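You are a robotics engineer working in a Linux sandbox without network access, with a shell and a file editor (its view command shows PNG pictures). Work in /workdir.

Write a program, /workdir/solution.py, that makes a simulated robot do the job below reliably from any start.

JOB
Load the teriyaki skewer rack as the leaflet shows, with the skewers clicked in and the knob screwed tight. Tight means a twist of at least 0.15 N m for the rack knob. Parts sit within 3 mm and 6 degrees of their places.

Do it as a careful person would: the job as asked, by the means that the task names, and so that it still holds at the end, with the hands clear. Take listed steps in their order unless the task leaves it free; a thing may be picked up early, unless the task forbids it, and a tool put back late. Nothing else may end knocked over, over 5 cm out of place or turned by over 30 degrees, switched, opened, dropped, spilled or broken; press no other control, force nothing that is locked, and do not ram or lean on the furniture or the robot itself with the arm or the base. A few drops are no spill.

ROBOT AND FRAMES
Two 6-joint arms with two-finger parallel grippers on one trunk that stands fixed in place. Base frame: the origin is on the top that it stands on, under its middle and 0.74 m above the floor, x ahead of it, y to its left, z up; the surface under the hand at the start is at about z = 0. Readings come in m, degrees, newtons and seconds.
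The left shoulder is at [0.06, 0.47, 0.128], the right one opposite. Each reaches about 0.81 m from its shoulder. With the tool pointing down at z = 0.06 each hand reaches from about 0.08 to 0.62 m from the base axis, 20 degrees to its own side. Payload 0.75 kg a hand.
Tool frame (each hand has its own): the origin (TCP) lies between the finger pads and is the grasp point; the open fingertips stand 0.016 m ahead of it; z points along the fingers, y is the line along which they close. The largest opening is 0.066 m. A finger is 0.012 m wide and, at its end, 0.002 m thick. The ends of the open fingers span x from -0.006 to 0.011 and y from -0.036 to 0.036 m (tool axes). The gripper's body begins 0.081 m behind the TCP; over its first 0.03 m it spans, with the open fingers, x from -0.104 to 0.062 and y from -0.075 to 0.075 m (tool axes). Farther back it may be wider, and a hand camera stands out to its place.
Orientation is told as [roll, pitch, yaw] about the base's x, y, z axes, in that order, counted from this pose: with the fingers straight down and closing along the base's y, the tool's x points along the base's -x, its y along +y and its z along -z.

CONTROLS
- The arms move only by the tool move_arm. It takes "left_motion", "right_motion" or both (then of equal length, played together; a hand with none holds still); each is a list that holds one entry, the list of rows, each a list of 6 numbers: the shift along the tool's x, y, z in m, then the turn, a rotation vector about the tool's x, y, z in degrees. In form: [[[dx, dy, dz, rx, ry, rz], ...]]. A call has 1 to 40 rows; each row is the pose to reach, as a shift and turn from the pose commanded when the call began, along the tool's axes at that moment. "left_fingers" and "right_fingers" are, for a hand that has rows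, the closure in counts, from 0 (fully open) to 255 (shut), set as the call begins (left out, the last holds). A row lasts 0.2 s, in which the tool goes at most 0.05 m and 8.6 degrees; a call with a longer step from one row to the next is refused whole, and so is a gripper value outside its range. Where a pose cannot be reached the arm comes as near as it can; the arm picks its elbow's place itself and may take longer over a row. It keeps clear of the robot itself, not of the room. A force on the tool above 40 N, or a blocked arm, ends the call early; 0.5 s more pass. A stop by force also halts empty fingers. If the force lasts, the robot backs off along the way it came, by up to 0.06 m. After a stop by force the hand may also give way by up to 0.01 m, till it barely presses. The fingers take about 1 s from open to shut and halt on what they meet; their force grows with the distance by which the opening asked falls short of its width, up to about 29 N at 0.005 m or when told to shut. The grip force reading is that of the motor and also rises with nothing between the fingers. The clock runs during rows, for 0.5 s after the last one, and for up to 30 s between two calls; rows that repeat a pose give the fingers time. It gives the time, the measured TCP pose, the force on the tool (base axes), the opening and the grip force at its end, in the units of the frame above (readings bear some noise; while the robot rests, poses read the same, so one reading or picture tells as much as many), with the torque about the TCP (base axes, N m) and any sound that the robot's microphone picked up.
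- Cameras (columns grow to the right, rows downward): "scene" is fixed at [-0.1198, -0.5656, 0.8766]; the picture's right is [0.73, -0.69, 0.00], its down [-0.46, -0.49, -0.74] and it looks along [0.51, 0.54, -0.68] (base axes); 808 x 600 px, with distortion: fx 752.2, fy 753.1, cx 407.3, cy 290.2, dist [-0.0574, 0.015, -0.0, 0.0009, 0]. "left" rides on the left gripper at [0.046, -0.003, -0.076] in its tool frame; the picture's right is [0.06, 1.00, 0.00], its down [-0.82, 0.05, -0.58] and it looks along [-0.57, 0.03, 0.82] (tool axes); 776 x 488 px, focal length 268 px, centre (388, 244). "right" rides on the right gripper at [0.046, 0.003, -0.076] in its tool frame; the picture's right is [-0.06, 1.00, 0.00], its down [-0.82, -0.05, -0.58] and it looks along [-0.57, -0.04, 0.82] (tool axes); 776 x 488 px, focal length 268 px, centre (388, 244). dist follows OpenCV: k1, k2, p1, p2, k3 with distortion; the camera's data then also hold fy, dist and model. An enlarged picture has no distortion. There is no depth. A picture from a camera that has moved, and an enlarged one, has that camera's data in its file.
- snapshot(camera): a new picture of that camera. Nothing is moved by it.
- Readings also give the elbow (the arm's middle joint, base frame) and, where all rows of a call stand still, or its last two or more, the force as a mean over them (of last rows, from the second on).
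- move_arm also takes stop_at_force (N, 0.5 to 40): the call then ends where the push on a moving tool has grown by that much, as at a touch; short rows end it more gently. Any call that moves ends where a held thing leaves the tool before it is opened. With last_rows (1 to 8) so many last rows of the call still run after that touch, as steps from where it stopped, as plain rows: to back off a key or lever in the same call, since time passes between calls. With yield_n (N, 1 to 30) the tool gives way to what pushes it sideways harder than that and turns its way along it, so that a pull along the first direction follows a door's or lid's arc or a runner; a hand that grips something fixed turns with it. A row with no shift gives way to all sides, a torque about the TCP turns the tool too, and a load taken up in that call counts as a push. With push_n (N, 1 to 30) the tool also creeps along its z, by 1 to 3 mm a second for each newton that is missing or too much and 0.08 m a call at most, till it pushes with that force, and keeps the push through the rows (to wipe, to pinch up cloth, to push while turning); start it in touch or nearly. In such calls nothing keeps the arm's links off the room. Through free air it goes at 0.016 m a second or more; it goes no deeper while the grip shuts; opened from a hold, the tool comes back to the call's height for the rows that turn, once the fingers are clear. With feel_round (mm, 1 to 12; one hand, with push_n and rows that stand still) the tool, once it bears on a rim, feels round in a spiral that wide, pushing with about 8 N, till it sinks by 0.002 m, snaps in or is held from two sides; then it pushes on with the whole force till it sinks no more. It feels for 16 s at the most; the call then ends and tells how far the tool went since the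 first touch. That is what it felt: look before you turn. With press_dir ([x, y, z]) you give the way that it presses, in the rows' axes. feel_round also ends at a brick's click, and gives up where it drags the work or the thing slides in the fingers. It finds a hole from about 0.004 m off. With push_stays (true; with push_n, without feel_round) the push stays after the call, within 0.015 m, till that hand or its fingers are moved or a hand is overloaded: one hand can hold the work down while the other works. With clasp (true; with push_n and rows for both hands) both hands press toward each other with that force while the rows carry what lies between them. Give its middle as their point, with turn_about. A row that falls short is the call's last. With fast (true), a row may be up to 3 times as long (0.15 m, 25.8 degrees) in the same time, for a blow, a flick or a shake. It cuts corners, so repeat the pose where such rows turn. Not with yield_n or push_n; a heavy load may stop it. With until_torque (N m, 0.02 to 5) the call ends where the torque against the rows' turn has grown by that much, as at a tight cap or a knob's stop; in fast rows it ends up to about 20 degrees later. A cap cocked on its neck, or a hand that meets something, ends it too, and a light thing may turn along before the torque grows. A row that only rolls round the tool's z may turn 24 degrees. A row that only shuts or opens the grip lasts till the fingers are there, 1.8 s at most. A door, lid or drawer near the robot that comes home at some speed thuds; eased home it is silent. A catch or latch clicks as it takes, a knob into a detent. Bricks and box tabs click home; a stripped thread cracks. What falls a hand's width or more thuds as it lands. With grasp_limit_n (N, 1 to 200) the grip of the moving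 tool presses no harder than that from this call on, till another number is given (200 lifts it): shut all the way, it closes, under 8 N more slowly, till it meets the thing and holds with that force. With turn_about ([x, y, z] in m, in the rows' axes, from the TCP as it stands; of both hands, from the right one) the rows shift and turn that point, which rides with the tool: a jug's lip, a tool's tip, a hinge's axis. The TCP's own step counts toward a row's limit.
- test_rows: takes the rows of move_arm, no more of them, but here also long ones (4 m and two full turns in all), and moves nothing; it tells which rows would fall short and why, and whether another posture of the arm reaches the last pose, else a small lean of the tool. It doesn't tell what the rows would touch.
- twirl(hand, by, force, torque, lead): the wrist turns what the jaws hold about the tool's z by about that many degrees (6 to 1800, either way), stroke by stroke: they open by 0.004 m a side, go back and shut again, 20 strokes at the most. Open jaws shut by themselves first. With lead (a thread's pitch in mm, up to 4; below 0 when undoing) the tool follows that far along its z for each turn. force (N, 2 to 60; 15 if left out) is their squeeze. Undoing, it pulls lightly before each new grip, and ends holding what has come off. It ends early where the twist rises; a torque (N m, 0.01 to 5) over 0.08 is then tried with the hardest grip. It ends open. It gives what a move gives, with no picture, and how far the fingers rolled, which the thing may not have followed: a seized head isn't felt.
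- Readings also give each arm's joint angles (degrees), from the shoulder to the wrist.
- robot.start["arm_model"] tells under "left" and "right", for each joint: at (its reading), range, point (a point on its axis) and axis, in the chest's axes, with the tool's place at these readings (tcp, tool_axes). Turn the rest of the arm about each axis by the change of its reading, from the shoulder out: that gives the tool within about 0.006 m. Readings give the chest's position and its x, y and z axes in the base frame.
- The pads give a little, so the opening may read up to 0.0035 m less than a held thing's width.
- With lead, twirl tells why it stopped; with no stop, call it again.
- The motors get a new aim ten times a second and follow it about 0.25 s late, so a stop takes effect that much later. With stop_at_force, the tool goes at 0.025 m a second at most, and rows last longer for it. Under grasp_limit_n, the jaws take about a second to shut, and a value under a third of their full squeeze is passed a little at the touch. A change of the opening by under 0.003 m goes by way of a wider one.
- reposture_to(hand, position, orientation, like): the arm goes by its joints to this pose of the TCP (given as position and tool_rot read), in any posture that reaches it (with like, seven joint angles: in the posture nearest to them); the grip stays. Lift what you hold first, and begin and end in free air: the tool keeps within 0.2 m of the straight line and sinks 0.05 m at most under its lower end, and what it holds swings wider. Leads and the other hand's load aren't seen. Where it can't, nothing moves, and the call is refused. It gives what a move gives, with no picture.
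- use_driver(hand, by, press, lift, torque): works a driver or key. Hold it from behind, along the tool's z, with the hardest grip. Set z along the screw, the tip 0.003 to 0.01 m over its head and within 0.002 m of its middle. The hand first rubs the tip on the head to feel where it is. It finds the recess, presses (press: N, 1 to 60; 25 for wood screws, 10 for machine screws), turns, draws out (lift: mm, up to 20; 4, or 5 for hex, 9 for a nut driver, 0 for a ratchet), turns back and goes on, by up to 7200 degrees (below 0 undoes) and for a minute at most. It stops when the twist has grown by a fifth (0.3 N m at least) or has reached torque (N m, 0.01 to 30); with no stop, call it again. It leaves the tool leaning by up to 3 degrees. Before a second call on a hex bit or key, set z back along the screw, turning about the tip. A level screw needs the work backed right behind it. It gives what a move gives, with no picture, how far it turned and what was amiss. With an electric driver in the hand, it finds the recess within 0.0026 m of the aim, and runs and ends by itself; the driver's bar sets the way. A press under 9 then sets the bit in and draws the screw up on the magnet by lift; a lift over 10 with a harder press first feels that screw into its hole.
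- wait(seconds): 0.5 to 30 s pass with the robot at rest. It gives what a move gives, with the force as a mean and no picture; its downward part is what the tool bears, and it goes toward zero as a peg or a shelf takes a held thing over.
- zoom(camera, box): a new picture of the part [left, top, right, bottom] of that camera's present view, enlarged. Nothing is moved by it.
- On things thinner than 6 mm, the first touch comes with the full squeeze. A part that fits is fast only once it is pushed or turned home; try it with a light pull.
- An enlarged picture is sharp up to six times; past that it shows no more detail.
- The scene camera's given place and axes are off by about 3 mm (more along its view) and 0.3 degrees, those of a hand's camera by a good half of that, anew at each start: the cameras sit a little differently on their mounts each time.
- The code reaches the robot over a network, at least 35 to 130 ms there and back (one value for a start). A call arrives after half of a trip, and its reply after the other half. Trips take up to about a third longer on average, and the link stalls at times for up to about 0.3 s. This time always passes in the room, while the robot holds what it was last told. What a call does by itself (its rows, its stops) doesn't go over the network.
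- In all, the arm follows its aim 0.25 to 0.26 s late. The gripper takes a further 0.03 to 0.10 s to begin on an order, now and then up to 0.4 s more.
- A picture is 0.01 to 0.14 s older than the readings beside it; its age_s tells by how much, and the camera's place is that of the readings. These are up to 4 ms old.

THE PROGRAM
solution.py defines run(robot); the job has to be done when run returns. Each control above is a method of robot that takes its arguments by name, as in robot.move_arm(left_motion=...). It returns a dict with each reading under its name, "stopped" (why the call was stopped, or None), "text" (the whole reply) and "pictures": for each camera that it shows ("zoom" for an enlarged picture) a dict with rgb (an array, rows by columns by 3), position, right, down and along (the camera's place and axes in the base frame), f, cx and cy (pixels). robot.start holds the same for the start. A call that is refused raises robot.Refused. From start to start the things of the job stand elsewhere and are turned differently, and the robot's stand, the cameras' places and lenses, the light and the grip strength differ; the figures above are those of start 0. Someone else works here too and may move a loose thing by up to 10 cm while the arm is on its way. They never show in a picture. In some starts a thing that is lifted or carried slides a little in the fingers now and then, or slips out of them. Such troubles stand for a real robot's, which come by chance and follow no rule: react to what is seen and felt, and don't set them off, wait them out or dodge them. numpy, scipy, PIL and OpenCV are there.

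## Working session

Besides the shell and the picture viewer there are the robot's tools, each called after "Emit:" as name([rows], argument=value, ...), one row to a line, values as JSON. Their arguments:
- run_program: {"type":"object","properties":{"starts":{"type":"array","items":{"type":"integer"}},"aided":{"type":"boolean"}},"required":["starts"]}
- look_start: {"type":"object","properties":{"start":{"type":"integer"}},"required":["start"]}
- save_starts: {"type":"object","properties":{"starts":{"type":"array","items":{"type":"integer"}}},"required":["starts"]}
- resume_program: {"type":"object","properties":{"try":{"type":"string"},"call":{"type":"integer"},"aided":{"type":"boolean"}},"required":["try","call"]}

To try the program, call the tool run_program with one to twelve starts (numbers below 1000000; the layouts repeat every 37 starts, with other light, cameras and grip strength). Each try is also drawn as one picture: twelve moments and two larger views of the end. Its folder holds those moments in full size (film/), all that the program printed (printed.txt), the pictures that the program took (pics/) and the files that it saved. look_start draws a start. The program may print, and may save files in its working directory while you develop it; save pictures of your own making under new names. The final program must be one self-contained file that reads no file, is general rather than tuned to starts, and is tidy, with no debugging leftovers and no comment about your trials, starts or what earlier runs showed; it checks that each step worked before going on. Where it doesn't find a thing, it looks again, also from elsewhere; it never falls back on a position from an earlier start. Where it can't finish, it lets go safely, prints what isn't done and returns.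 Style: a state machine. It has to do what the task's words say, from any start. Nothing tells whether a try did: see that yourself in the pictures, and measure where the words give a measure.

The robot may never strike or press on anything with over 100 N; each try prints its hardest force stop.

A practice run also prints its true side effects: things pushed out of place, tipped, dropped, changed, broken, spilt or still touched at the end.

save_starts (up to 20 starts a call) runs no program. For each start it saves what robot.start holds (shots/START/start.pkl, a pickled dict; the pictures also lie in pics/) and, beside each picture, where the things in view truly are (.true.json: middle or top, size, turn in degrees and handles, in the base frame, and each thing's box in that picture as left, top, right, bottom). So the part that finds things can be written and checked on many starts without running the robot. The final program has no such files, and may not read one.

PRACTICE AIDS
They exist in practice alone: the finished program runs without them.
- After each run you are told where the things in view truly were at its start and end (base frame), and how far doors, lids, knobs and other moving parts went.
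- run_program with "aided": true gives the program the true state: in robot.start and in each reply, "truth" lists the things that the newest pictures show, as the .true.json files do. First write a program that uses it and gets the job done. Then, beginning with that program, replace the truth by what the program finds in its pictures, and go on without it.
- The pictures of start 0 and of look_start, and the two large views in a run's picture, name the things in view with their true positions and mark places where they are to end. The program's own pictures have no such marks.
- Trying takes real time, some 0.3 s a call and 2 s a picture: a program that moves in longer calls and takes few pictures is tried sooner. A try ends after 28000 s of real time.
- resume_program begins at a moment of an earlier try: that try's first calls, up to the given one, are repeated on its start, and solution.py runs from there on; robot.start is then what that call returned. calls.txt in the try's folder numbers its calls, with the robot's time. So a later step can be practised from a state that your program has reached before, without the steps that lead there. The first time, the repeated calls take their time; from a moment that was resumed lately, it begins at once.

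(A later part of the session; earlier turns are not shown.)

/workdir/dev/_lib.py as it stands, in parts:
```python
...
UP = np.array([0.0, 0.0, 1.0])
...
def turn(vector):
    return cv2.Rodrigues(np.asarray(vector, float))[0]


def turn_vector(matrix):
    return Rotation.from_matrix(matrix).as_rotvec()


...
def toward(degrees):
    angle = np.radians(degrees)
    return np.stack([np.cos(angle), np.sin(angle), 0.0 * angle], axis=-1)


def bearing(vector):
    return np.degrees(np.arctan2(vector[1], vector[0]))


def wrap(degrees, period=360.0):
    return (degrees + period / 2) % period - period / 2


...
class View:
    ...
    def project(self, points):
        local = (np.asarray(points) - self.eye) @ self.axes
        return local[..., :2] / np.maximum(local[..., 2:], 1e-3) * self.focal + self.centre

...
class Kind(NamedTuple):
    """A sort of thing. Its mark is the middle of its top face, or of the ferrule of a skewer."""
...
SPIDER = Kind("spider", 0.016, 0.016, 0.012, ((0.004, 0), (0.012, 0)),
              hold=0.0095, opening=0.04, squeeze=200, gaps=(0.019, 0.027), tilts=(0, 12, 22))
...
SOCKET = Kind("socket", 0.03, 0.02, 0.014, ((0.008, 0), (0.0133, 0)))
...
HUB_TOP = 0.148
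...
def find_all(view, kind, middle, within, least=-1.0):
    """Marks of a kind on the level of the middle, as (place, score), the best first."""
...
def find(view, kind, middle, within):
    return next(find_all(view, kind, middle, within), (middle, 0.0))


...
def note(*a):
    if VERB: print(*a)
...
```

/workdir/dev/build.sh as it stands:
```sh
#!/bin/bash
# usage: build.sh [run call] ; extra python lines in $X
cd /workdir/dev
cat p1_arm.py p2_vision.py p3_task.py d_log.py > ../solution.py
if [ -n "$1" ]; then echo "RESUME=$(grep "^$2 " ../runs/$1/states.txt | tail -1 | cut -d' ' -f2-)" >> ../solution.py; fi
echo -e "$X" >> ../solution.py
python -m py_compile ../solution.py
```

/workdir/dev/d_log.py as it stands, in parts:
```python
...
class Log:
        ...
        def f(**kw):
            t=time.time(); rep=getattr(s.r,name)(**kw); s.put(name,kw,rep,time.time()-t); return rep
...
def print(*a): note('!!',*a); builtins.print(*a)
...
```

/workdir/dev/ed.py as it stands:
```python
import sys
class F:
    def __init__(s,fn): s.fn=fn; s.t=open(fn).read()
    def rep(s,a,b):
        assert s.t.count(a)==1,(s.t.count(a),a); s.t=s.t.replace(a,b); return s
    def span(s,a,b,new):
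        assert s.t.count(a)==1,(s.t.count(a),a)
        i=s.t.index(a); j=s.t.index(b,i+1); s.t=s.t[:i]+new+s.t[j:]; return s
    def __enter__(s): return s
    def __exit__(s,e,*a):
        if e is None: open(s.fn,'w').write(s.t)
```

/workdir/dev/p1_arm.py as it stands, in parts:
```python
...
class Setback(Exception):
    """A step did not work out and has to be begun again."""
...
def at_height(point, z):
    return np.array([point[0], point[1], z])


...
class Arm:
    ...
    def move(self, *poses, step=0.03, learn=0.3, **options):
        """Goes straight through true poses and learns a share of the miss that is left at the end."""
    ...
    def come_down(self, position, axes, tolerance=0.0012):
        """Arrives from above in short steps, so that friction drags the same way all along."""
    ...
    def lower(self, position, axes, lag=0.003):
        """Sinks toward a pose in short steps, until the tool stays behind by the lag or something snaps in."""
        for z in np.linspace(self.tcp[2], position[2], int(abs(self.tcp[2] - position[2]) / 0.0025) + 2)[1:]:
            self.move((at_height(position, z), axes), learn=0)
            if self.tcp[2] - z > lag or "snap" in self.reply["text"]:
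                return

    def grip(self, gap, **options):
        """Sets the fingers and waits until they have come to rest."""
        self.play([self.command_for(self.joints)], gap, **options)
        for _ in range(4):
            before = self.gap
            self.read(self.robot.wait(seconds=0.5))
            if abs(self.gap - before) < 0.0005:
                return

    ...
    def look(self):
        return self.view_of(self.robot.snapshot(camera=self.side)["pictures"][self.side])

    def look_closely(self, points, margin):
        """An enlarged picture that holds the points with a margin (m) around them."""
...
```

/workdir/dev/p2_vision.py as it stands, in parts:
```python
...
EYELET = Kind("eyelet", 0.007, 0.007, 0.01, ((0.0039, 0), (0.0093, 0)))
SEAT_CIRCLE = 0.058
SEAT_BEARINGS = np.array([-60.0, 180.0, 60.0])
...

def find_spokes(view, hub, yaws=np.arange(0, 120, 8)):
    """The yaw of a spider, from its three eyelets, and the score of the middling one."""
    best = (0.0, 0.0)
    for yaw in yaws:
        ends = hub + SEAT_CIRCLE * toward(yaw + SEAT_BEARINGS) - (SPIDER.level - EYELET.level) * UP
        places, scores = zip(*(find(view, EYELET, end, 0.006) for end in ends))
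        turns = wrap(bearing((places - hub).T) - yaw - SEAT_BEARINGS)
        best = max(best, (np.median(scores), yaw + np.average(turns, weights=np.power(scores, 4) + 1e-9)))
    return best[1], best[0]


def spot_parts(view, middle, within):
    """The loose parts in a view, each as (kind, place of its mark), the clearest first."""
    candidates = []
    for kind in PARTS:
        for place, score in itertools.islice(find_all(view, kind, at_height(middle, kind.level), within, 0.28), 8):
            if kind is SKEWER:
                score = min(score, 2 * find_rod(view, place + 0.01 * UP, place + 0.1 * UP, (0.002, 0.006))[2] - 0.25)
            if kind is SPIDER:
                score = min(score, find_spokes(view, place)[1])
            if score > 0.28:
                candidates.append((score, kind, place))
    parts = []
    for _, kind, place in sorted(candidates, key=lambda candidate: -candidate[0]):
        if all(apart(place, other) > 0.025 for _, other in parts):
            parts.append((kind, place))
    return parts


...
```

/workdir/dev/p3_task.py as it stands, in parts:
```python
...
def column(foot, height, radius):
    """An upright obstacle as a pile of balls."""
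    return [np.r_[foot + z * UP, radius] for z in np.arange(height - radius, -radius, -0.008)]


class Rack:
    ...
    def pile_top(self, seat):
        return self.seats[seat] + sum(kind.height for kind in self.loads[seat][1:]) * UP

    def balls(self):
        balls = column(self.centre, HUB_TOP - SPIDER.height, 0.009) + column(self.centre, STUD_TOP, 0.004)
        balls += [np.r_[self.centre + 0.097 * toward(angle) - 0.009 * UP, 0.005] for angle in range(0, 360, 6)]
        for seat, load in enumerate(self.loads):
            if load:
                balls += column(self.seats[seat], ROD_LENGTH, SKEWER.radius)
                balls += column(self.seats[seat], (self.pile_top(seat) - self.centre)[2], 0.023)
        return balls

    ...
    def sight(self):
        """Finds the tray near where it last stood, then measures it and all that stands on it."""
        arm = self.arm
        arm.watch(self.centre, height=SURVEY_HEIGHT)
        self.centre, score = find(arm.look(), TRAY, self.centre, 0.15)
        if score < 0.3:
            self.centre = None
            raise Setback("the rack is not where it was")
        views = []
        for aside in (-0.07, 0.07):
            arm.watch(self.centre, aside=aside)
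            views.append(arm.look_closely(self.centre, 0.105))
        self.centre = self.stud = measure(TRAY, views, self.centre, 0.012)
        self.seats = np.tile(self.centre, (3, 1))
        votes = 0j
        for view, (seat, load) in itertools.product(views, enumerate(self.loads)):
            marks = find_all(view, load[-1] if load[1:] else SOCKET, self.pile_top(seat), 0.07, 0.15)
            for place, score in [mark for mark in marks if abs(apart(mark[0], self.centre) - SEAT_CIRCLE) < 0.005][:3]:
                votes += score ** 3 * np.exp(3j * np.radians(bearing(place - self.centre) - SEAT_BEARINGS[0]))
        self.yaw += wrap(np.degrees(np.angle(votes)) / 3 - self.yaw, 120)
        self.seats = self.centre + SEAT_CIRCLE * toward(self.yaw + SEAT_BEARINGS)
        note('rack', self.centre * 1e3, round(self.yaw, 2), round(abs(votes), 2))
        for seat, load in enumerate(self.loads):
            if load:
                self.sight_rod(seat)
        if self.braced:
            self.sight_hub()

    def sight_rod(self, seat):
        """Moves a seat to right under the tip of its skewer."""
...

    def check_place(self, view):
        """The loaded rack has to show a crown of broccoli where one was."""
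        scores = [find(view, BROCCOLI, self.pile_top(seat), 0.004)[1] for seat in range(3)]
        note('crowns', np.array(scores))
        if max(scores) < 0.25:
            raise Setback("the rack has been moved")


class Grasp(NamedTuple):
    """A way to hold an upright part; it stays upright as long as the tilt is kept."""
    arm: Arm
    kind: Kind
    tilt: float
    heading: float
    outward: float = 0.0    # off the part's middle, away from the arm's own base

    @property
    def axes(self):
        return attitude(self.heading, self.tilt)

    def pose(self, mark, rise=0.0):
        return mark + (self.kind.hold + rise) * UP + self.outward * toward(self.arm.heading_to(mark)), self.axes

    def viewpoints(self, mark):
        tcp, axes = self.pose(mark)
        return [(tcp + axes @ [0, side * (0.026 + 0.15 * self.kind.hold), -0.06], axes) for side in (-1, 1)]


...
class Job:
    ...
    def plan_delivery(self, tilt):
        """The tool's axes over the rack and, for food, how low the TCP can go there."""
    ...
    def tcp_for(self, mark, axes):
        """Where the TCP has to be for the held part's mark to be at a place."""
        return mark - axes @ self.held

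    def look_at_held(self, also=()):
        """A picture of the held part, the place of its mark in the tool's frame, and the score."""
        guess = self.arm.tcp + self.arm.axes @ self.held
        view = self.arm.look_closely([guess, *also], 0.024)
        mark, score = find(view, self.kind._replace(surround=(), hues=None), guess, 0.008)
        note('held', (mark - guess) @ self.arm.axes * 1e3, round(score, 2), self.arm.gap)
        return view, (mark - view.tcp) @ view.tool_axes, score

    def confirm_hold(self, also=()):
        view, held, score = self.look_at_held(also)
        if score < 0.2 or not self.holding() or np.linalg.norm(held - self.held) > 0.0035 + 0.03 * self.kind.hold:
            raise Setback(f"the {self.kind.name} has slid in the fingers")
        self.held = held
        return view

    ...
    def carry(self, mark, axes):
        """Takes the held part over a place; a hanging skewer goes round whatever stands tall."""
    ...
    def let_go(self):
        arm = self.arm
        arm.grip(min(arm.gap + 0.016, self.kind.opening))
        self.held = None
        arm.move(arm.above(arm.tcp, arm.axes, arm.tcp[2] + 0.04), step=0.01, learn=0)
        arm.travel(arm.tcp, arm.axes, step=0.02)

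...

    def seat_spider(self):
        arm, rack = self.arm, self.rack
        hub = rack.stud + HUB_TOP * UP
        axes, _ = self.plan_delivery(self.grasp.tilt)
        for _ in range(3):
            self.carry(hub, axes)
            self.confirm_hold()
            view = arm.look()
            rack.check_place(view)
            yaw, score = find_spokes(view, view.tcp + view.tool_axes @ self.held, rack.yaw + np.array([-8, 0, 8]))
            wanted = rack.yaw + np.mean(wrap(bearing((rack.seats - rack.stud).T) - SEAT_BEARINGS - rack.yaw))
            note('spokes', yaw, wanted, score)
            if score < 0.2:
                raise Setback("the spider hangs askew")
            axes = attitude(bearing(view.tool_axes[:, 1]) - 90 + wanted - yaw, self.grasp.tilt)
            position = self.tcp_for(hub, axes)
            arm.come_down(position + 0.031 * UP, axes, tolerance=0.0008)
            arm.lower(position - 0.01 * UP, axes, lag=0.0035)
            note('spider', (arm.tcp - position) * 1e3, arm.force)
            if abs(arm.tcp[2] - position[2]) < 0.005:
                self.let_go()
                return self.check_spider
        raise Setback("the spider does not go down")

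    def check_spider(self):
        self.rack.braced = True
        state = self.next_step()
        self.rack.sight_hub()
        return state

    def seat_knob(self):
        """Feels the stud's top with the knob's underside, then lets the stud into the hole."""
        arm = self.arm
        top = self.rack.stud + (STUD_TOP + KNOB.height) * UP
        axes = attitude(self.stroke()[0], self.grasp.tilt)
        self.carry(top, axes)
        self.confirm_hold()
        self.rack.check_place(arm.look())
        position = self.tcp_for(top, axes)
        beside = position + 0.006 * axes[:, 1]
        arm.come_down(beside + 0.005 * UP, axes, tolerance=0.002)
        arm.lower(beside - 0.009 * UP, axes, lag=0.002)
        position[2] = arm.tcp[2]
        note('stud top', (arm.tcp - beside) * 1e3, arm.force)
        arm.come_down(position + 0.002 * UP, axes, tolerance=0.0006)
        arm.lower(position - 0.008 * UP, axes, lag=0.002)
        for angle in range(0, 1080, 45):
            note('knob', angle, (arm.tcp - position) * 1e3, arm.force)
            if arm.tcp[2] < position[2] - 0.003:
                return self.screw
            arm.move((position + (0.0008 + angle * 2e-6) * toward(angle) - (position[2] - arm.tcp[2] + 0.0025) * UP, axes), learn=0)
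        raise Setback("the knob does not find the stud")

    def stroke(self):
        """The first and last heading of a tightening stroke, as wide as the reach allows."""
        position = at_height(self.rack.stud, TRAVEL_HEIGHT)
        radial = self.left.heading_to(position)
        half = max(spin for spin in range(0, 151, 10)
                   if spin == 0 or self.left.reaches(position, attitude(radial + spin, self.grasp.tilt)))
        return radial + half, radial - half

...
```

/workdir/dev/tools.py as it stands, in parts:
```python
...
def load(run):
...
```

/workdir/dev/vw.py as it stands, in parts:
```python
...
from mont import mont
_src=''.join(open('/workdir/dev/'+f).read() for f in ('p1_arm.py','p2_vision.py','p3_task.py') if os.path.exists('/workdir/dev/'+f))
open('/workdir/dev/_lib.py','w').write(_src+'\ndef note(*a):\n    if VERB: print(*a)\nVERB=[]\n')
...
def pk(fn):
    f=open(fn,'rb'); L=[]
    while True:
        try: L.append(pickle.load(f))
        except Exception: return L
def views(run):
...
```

View /workdir/pics/m1.png

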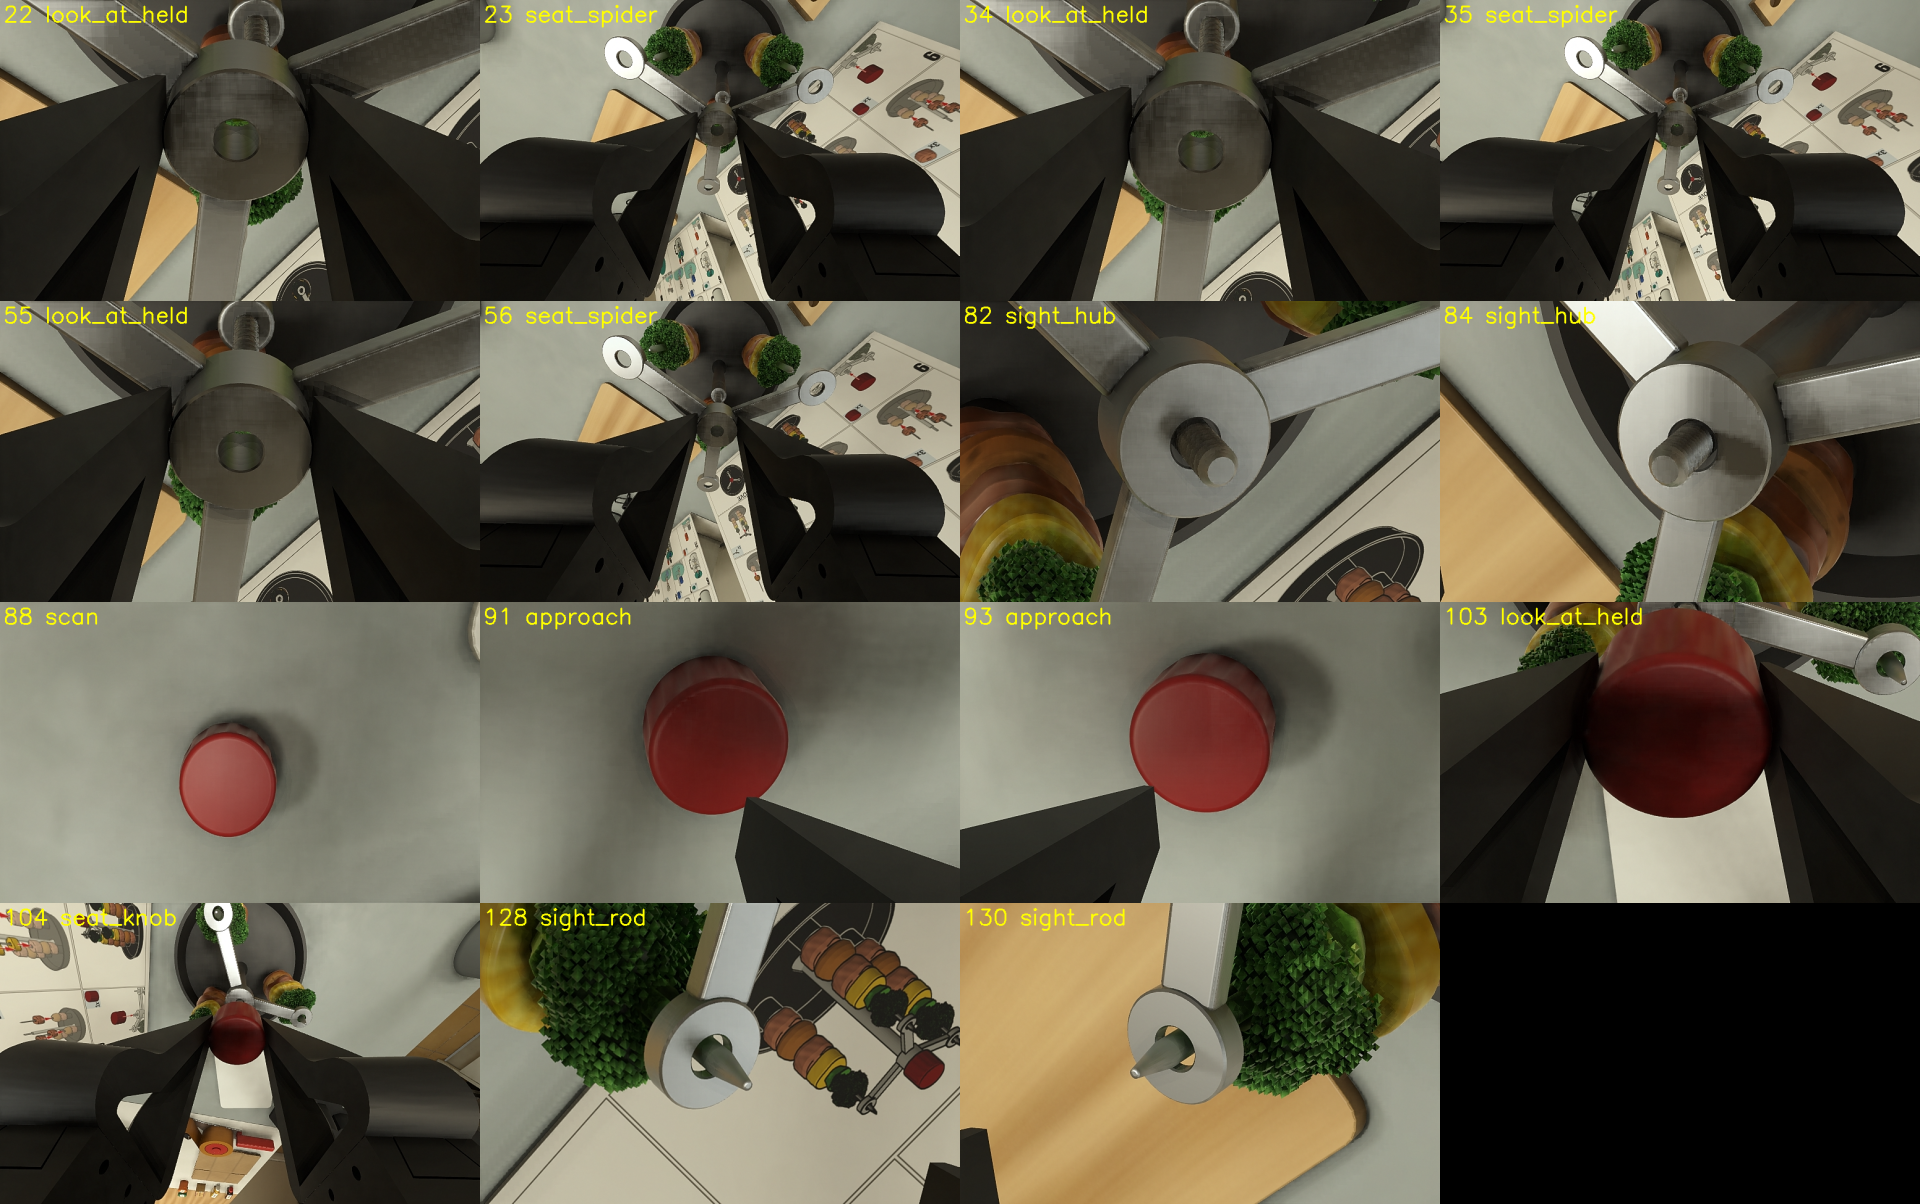

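```bash
cd /workdir/dev; cat rz.py | head -40; cat > t1.py <<'E'
from vw import *
V=views('026_start0');L={n:(name,kw,d) for n,name,kw,d,dt in pk('/workdir/runs/026_start0/log.pkl')}
S=eval(open('/workdir/runs/026_start0/states.txt').readline().split(' ',1)[1]);print(S['rack'],S['arms']['left']['errors'])
stud=np.array(S['rack']['stud'])
SH=Kind('sh',0,0,0,((.007,0),))
for v in V:
    if 22<=v.n<=56:
        print(v.n,v.tcp*1e3,L[v.n][2]['pictures'].get('zoom',L[v.n][2]['pictures'].get('left')).get('age_s'))
        if v.by=='look_at_held':
            for z in np.arange(6,13.1,1):
                g=v.tcp-z*1e-3*UP
                p,s=find(v,SPIDER,g,.005);p2,s2=find(v,SPIDER._replace(rings=((.012,0),)),g,.005)
                print('   ',z,(p-v.tcp)@v.tool_axes*1e3,round(s,2),(p2-v.tcp)@v.tool_axes*1e3,round(s2,2))
            for r in (.0065,.007,.0075):
                p,s=find(v,SH._replace(rings=((r,0),)),stud+.132*UP,.005);print('   shoulder',r,(p-stud)@v.tool_axes*1e3,s)
E
python t1.py
```

```text
from vw import *
def rz(U,c,rs,zs,grain=None,n=8):
    S=np.zeros((len(zs),len(rs)));a=np.radians(np.arange(0,360,3.))
    for v in U:
        for i,z in enumerate(zs):
            g=grain or grain_at(v,c)*.7
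            pl=Plan(v,at_height(c,z),rs[-1]+6*g,g);f,s=edge_field(pl.rgb)
            co=[pl.reach+np.outer(rs/g,np.sin(a)),pl.reach+np.outer(rs/g,np.cos(a))]
            S[i]+=(ndimage.map_coordinates(f,co,order=1)*np.cos(2*a)+ndimage.map_coordinates(s,co,order=1)*np.sin(2*a)).mean(1)/len(U)
    P=np.argwhere(S==ndimage.maximum_filter(S,5));P=sorted(P.tolist(),key=lambda p:-S[p[0],p[1]])[:n]
    print(' '.join('r%.1f dz%.1f %.2f |'%(rs[j]*1e3,(zs[i]-c[2])*1e3,S[i,j]) for i,j in P))
    return S
def tri(U,s,radii,w):
    for _ in range(2):
        R=[find_rings(v,s,radii,w) for v in U];ok=[k for k,r in enumerate(R) if r[1]>.3]
        if len(ok)<2: ok=range(len(U))
        s=meet(np.array([U[k].eye for k in ok]),np.array([unit(R[k][0]-U[k].eye) for k in ok]))[0]
    return s
warning 29 28
{'centre': [0.3573085032169702, 0.1420357234881098, 0.03048374704961576], 'seats': [[0.385909156757193, 0.09118614831007434, 0.03048374704961576], [0.29895207088516806, 0.1418527092485355, 0.03048374704961576], [0.38616598571259664, 0.19168698570067522, 0.03048374704961576]], 'stud': [0.3570090711183192, 0.14157528108642833, 0.03048374704961576]} [-8.466789334478583e-08, -0.002036483713622481, 0.002141991762700957, -0.018929895371174062, 0.001950496426490583, -0.011977623312705969, 0.0003694361420159467, 0.000912756216281206, 0.002749080042181003, 0.000523234749546794, 0.0015644398905825688, -0.00035415869563213266, -0.0002183456767634713, 0.0018755623643779045, 0.002541317047284062]
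22 [354.57 140.09 234.77] 0.039
    6.0 [ 3.9  -0.52  5.99] 0.23 [ 3.67 -0.61  5.99] 0.27
    7.0 [ 3.46 -0.61  6.99] 0.24 [ 4.89 -0.84  6.98] 0.28
    8.0 [ 3.08 -0.78  7.99] 0.27 [ 4.23 -0.79  7.99] 0.29
    9.0 [ 2.59 -0.78  8.99] 0.29 [ 2.5  -1.74  9.  ] 0.33
    10.0 [ 2.1  -0.77  9.99] 0.31 [ 1.97 -1.61 10.  ] 0.36
    11.0 [ 1.71 -0.73 11.  ] 0.31 [ 1.45 -1.47 11.  ] 0.35
    12.0 [ 1.21 -0.69 12.  ] 0.32 [ 1.43 -0.28 12.  ] 0.34
    13.0 [ 0.75 -0.49 13.  ] 0.34 [ 0.86 -1.27 13.  ] 0.37
   shoulder 0.0065 [  -0.5     0.28 -132.  ] 0.3345079720020294
   shoulder 0.007 [  -0.75   -0.25 -132.  ] 0.30141371488571167
   shoulder 0.0075 [  -1.41   -0.07 -132.  ] 0.1685001254081726
23 [354.58 140.08 234.78] 0.04
34 [358.04 138.66 235.6 ] 0.028
    6.0 [ 3.8  -1.18  6.01] 0.2 [ 3.82 -2.29  6.02] 0.27
    7.0 [ 3.4  -1.1   7.01] 0.22 [ 3.28 -2.12  7.02] 0.28
    8.0 [ 2.99 -0.89  8.01] 0.24 [ 2.77 -1.92  8.01] 0.27
    9.0 [ 2.54 -0.88  9.01] 0.28 [ 2.39 -1.78  9.01] 0.29
    10.0 [ 2.03 -0.91 10.01] 0.29 [ 2.05 -1.65 10.01] 0.32
    11.0 [ 1.56 -0.58 11.01] 0.3 [ 1.57 -1.49 11.01] 0.32
    12.0 [ 1.01 -0.57 12.  ] 0.3 [ 1.3  -1.3  12.01] 0.35
    13.0 [ 0.43 -0.7  13.  ] 0.32 [ 0.87 -1.21 13.01] 0.36
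   shoulder 0.0065 [   0.6    -0.36 -132.  ] 0.46620601415634155
   shoulder 0.007 [   0.14   -0.41 -132.  ] 0.37010255455970764
   shoulder 0.0075 [  -0.56   -0.41 -132.  ] 0.19179053604602814
35 [358.04 138.66 235.6 ] 0.039
55 [359.07 138.8  234.47] 0.022
    6.0 [ 3.67 -1.17  6.  ] 0.19 [ 3.28 -2.03  6.  ] 0.24
    7.0 [ 3.05 -0.9   7.  ] 0.2 [ 2.88 -1.96  7.  ] 0.25
    8.0 [ 2.61 -0.85  8.  ] 0.22 [ 2.39 -1.82  8.  ] 0.27
    9.0 [ 2.23 -0.96  9.  ] 0.25 [ 2.07 -1.77  9.  ] 0.26
    10.0 [ 1.83 -1.03 10.  ] 0.27 [ 1.73 -1.64 10.  ] 0.28
    11.0 [ 1.38 -1.05 11.  ] 0.31 [ 1.26 -1.48 11.  ] 0.31
    12.0 [ 0.89 -1.06 12.  ] 0.34 [ 0.84 -1.39 12.  ] 0.33
    13.0 [ 0.42 -0.97 13.  ] 0.36 [ 0.42 -1.29 13.  ] 0.33
   shoulder 0.0065 [   0.28    0.81 -132.  ] 0.34608736634254456
   shoulder 0.007 [   0.08    0.37 -132.  ] 0.2624529302120209
   shoulder 0.0075 [   2.01    0.37 -132.  ] 0.15299437940120697
56 [359.07 138.8  234.47] 0.036
```

```bash
cd /workdir/dev; cat > e1.py <<'E'
from ed import F
with F('p2_vision.py') as f:
    f.span("def find_spokes(","def spot_parts",
'''def find_eyelets(view, hub, yaw):
    """Where a level spider's eyelets are due, where they show, and their scores."""
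    due = hub + SEAT_CIRCLE * toward(yaw + SEAT_BEARINGS) - (SPIDER.level - EYELET.level) * UP
    places, scores = zip(*(find(view, EYELET, place, 0.006) for place in due))
    return due, np.array(places), np.array(scores)


def find_spokes(view, hub):
    """The yaw of a spider, from its three eyelets, and the score of the middling one."""
    best = (0.0, 0.0)
    for yaw in range(0, 120, 8):
        _, places, scores = find_eyelets(view, hub, yaw)
        turns = wrap(bearing((places - hub).T) - yaw - SEAT_BEARINGS)
        best = max(best, (np.median(scores), yaw + np.average(turns, weights=scores ** 4 + 1e-9)))
    return best[1], best[0]


def fit_spider(view, hub, yaw):
    """The hub's true place along its line of sight, and the spider's turn out of the level pose of that yaw."""
    due, places, scores = find_eyelets(view, hub, yaw)
    shape, seen = np.r_[[hub], due] - hub, view.project(np.r_[[hub], places])
    weights = 2.0 * np.r_[0.5, scores > 0.2][:, None]

    def misses(change):
        pixels = view.project(hub + change[:3] + shape @ turn(change[3:]).T)
        return np.r_[(weights * (pixels - seen)).ravel(), change[:3] / 0.004, change[3:] / 0.05]

    change = least_squares(misses, np.zeros(6), x_scale=0.01).x
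    return hub + change[:3], turn(change[3:])


''')
E
python e1.py; cat > t1.py <<'E'
from vw import *
for run in ('024_start0','025_start0','026_start0'):
  V=views(run)
  for i,v in enumerate(V):
    if v.by=='seat_spider':
        u=V[i-1];hub,s=find(u,SPIDER,u.tcp-.0095*UP,.006)
        yaw,s=find_spokes(v,hub);h,R=fit_spider(v,hub,yaw)
        print(v.n,round(yaw,1),find_eyelets(v,hub,yaw)[2],(hub-v.tcp)@v.tool_axes*1e3,(h-v.tcp)@v.tool_axes*1e3,np.degrees(turn_vector(R))@v.tool_axes,'tool lean',np.degrees(np.cross(-UP,v.tool_axes[:,2]))@v.tool_axes)
E
python t1.py
```

```text
warning 179 178
851 22.2 [0.18 0.16 0.15] [ 1.04 -1.02  9.51] [ 1.04 -1.02  9.51] [0. 0. 0.] tool lean [ 0.48 -0.25 -0.  ]
946 22.0 [0.18 0.17 0.13] [ 0.51 -0.96  9.49] [ 0.51 -0.96  9.49] [0. 0. 0.] tool lean [-0.39  0.59  0.  ]
warning 36 35
24 22.2 [0.18 0.16 0.08] [ 1.85 -0.77  9.51] [ 1.85 -0.77  9.51] [0. 0. 0.] tool lean [ 0.36 -0.09  0.  ]
87 1.0 [0.4  0.56 0.43] [ 0.47 -0.78  9.51] [-0.32 -0.82 10.17] [ 0.02 -0.04  0.14] tool lean [0.1  0.26 0.  ]
141 2.4 [0.41 0.57 0.46] [ 0.79 -0.69  9.51] [-0.07 -0.77 10.17] [ 0.39 -0.53  0.31] tool lean [ 0.12  0.02 -0.  ]
warning 29 28
23 116.5 [0.4  0.42 0.5 ] [ 2.38 -0.75  9.5 ] [ 0.94 -0.79 11.43] [ 0.2  -0.32  0.17] tool lean [ 0.16 -0.24  0.  ]
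35 -0.3 [0.41 0.51 0.42] [ 2.32 -0.86  9.51] [ 0.94 -0.87 11.5 ] [0.08 0.12 0.14] tool lean [0.16 0.18 0.  ]
56 -0.9 [0.12 0.53 0.41] [ 2.03 -1.02  9.5 ] [ 1.05 -1.03 10.7 ] [-0.65  1.91 -0.02] tool lean [-0.18  0.09 -0.  ]
```

```bash
cd /workdir/dev; cat > e1.py <<'E'
from ed import F
with F('p1_arm.py') as f:
    f.rep("    def grip(self, gap, **options):",
'''    def seek(self, position, axes):
        """Circles ever wider with a light push until the held part has sunk below a pose; tells whether it has."""
        for angle in range(0, 1440, 50):
            note('seek', angle, (self.tcp - position) * 1e3, self.force)
            if self.tcp[2] < position[2]:
                return True
            place = position + (0.0008 + angle * 1.6e-6) * toward(angle)
            self.move((at_height(place, self.tcp[2] - 0.003), axes), learn=0)
        return False

    def grip(self, gap, **options):''')
with F('p3_task.py') as f:
    f.rep("    def balls(self):\n        balls = column(self.centre",
'''    def topmost(self, seat):
        """The kind and the mark of the uppermost thing over a socket."""
        if self.braced:
            return EYELET, self.seats[seat] + (HUB_TOP - SPIDER.level + EYELET.level) * UP
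        return self.loads[seat][-1] if self.loads[seat][1:] else SOCKET, self.pile_top(seat)

    def balls(self):
        balls = column(self.centre''')
    f.rep('''        for view, (seat, load) in itertools.product(views, enumerate(self.loads)):
            marks = find_all(view, load[-1] if load[1:] else SOCKET, self.pile_top(seat), 0.07, 0.15)''',
'''        for view, seat in itertools.product(views, range(3)):
            marks = find_all(view, *self.topmost(seat), 0.07, 0.15)''')
    f.rep("            if load:\n                self.sight_rod(seat)","            if load and not self.braced:\n                self.sight_rod(seat)")
    f.span("    def check_place(self, view):","\n\nclass Grasp",
'''    def check_place(self, view):
        """The loaded rack has to show one of its topmost things in its place."""
        scores = [find(view, *self.topmost(seat), 0.004)[1] for seat in range(3)]
        note('tops', np.array(scores))
        if max(scores) < 0.25:
            raise Setback("the rack has been moved")
''')
    f.rep('''        note('held', (mark - guess) @ self.arm.axes * 1e3, round(score, 2), self.arm.gap)''',
          '''        note('held', self.held * 1e3, ((mark - view.tcp) @ view.tool_axes - self.held) * 1e3, round(score, 2), self.arm.gap)''')
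    f.rep('''        guess = self.arm.tcp + self.arm.axes @ self.held
        view = self.arm.look_closely([guess, *also], 0.024)
''','''        view = self.arm.look_closely([self.arm.tcp + self.arm.axes @ self.held, *also], 0.024)
        guess = view.tcp + view.tool_axes @ self.held
''')
    f.span("    def seat_spider(self):","    def check_spider",
'''    def seat_spider(self):
        """Turns the spider's eyelets over the skewers' tips and lets it down on the stud."""
        arm, rack = self.arm, self.rack
        hub = rack.stud + HUB_TOP * UP
        yaw = rack.yaw + np.mean(wrap(bearing((rack.seats - rack.stud).T) - SEAT_BEARINGS - rack.yaw))
        axes, _ = self.plan_delivery(self.grasp.tilt)
        for _ in range(3):
            self.carry(hub, axes)
            self.confirm_hold()
            view = arm.look()
            rack.check_place(view)
            hanging = view.tcp + view.tool_axes @ self.held
            spokes, score = find_spokes(view, hanging)
            if score < 0.22:
                raise Setback("the spider hangs askew")
            hanging, lean = fit_spider(view, hanging, spokes)
            self.held = (hanging - view.tcp) @ view.tool_axes
            axes = turn(UP * np.radians(wrap(yaw - spokes, 120))) @ lean.T @ view.tool_axes
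            note('spokes', wrap(yaw - spokes, 120), score, self.held * 1e3, np.degrees(turn_vector(lean)))
            position = self.tcp_for(hub, axes)
            arm.come_down(position + 0.031 * UP, axes)
            arm.lower(position + 0.015 * UP, axes)
            if arm.seek(position + 0.02 * UP, axes):
                arm.lower(position - 0.01 * UP, axes, lag=0.005)
            note('spider', (arm.tcp - position) * 1e3, arm.force)
            if arm.tcp[2] < position[2] + 0.005:
                self.let_go()
                return self.check_spider
        raise Setback("the spider does not go down")

''')
    f.span("        for angle in range(0, 1080, 45):","    def stroke(self)",
'''        if not arm.seek(position - 0.003 * UP, axes):
            raise Setback("the knob does not find the stud")
        return self.screw

''')
E
python e1.py; X="PATIENCE=3\nRESUME['seen']=[(n,m,70.5 if n=='spider' else y) for n,m,y in RESUME['seen']]" ./build.sh 024_start0 831
```

```text
(no output)
```

Emit:
resume_program(try="024_start0", call=1556)

```text
start 0: the program ran to its end; ended at 2627 s after 350 calls; force stops 0; side effects: none; picture: runs/027_start0/film.png
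truly, at the start (base frame, m): skewer rack middle [0.361, 0.145, 0.094], turned -90.0 degrees; chicken chunk middle [0.22, 0.445, 0.02], turned 107.0 degrees; chicken chunk middle [0.241, 0.376, 0.02], turned 154.0 degrees; chicken chunk middle [0.262, 0.307, 0.02], turned -159.0 degrees; mushroom cap middle [0.25, -0.027, 0.021], turned 118.0 degrees; mushroom cap middle [0.247, -0.099, 0.021], turned 165.0 degrees; mushroom cap middle [0.243, -0.171, 0.021], turned -148.0 degrees; chicken chunk middle [0.289, 0.466, 0.02], turned 169.0 degrees; chicken chunk middle [0.31, 0.397, 0.02], turned -144.0 degrees; chicken chunk middle [0.331, 0.328, 0.02], turned -97.0 degrees; pineapple chunk middle [0.32, -0.031, 0.018], turned -180.0 degrees; pineapple chunk middle [0.317, -0.104, 0.018], turned -133.0 degrees; pineapple chunk middle [0.315, -0.176, 0.018], turned -86.0 degrees; broccoli crown middle [0.394, -0.034, 0.029], turned -149.0 degrees; broccoli crown middle [0.39, -0.106, 0.029], turned -102.0 degrees; broccoli crown middle [0.387, -0.178, 0.029], turned -55.0 degrees
truly, at the end (base frame, m): skewer rack middle [0.361, 0.144, 0.094], turned -90.0 degrees; chicken chunk middle [0.39, 0.193, 0.088], turned -178.0 degrees; chicken chunk middle [0.39, 0.093, 0.042], turned 132.0 degrees; chicken chunk middle [0.39, 0.195, 0.042], turned 175.0 degrees; mushroom cap middle [0.39, 0.093, 0.065], turned 141.0 degrees; mushroom cap middle [0.304, 0.143, 0.065], turned 180.0 degrees; mushroom cap middle [0.389, 0.195, 0.065], turned -110.0 degrees; chicken chunk middle [0.304, 0.145, 0.042], turned 128.0 degrees; chicken chunk middle [0.389, 0.093, 0.088], turned -179.0 degrees; chicken chunk middle [0.304, 0.145, 0.088], turned -126.0 degrees; pineapple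 chunk middle [0.389, 0.094, 0.108], turned 139.0 degrees; pineapple chunk middle [0.303, 0.142, 0.108], turned -121.0 degrees; pineapple chunk middle [0.391, 0.194, 0.108], turned 13.0 degrees; broccoli crown middle [0.39, 0.095, 0.135], turned -136.0 degrees; broccoli crown middle [0.302, 0.144, 0.135], turned -70.0 degrees; broccoli crown middle [0.39, 0.195, 0.135], turned -20.0 degrees
```

```bash
cd /workdir; cat runs/027_start0/out.txt | cut -c1-260
```

```text
[2] ===== 2 spider None clock 2069.4 real 0
[4] grasp left [476.81 466.68  16.  ] 0 11
[6] seen sp(477,466)
[11] measure spider [477.   466.79  13.77] [0.41 0.39] 0.09
[11] measure spider [477.05 466.8   13.72] [0.52 0.5 ] 0.13
[16] at grasp [-0.31  0.43 -0.71] [-3.9  0.  -0.1]
[22] held [-0.43 -0.    8.99] [ 1.48 -0.54 -0.  ] 0.35 0.0232
[23] tops [0.03 0.42 0.45]
[23] spokes -0.9087898932096081 0.4781949818134308 [ 0.91 -0.63  8.08] [-0.73  0.44 -0.54]
[33] seek 0 [0.39 0.22 1.5 ] [ 4.  -3.6  5.3]
[34] seek 50 [ 0.1   0.12 -0.47] [-6.   6.5 -4.6]
[45] spider [ 0.49  0.33 -2.39] [ 1.2  0.4 11. ]
[53] measure spider [357.74 140.92 175.49] [0.31 0.29] 0.24
[53] measure spider [357.58 140.9  176.  ] [0.41 0.4 ] 0.15
[53] hub [ 0.57 -0.67 -2.48]
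[53] ===== 1 knob None clock 2135.8 real 89
[55] grasp left [187.47 209.24  22.  ] 0 0
[57] seen kn(189,199)
[62] measure knob [188.51 197.92  20.07] [0.54 0.53] 0.05
[62] measure knob [188.98 197.52  20.45] [0.41 0.46] 0.12
[67] at grasp [-0.43 -0.03 -0.3 ] [ 0.1 -0.7  2.2]
[72] held [0.19 0.   0.7 ] [ 0.91 -0.83  0.  ] 0.55 0.0285
[73] tops [0.51 0.41 0.08]
[82] stud top [ 0.88 -0.33 -3.4 ] [ 0.4 -0.6  7.1]
[89] seek 0 [ 0.54 -0.03  1.7 ] [ 4.7 -5.6  4.1]
[90] seek 50 [ 1.14  0.75 -1.58] [ 1.3 -0.3  2. ]
[110] stroke 300 [  0.1    1.36 171.21] [1.1 1.  8.3] [0.06 0.09 0.14 0.12 0.11 0.08 0.11 0.07 0.09 0.14 0.07 0.08 0.1  0.08 0.1  0.11 0.14 0.09 0.11 0.1 ]
[144] stroke 600 [  1.5    0.76 170.5 ] [-0.9  3.4  1.3] [0.09 0.05 0.14 0.08 0.1  0.1  0.11 0.09 0.11 0.08 0.1  0.11 0.1  0.08 0.1  0.09 0.12 0.09 0.12 0.12]
[175] stroke 900 [  0.99   0.86 169.3 ] [-2.3  3.5  0. ] [0.08 0.09 0.13 0.15 0.12 0.1  0.11 0.14 0.1  0.12 0.12 0.09 0.09 0.08 0.1  0.13 0.1  0.1  0.07 0.07]
[210] stroke 1200 [  1.4    0.66 168.1 ] [ 5.4 -3.4  1.2] [0.11 0.09 0.08 0.08 0.1  0.12 0.11 0.1  0.04 0.09 0.11 0.12 0.11 0.09 0.09 0.1  0.07 0.1  0.09 0.06]
[247] stroke 1500 [  1.5    0.56 166.81] [-2.5  5.  -0.9] [0.07 0.08 0.07 0.11 0.11 0.12 0.13 0.08 0.09 0.11 0.11 0.15 0.13 0.1  0.07 0.1  0.11 0.13 0.11 0.12]
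[289] stroke 1800 [  0.79   0.46 165.4 ] [-2.5  3.6 -0.7] [0.12 0.1  0.09 0.05 0.1  0.1  0.09 0.11 0.07 0.08 0.1  0.11 0.08 0.07 0.12 0.07 0.1  0.1  0.11 0.12]
[319] stroke 2100 [  1.29   0.66 162.91] [ 2.8 -2.1  0.1] [0.08 0.12 0.08 0.1  0.1  0.1  0.12 0.13 0.08 0.13 0.11 0.12 0.08 0.12 0.1  0.07 0.08 0.1  0.06 0.1 ]
[343] tight 2191 [0.1  0.12 0.13 0.1  0.15 0.28 0.3  0.34 0.39 0.44] 0.1 [357.97 141.26 192.  ]
[350] END 0 clock 2626.8 real 1231
```

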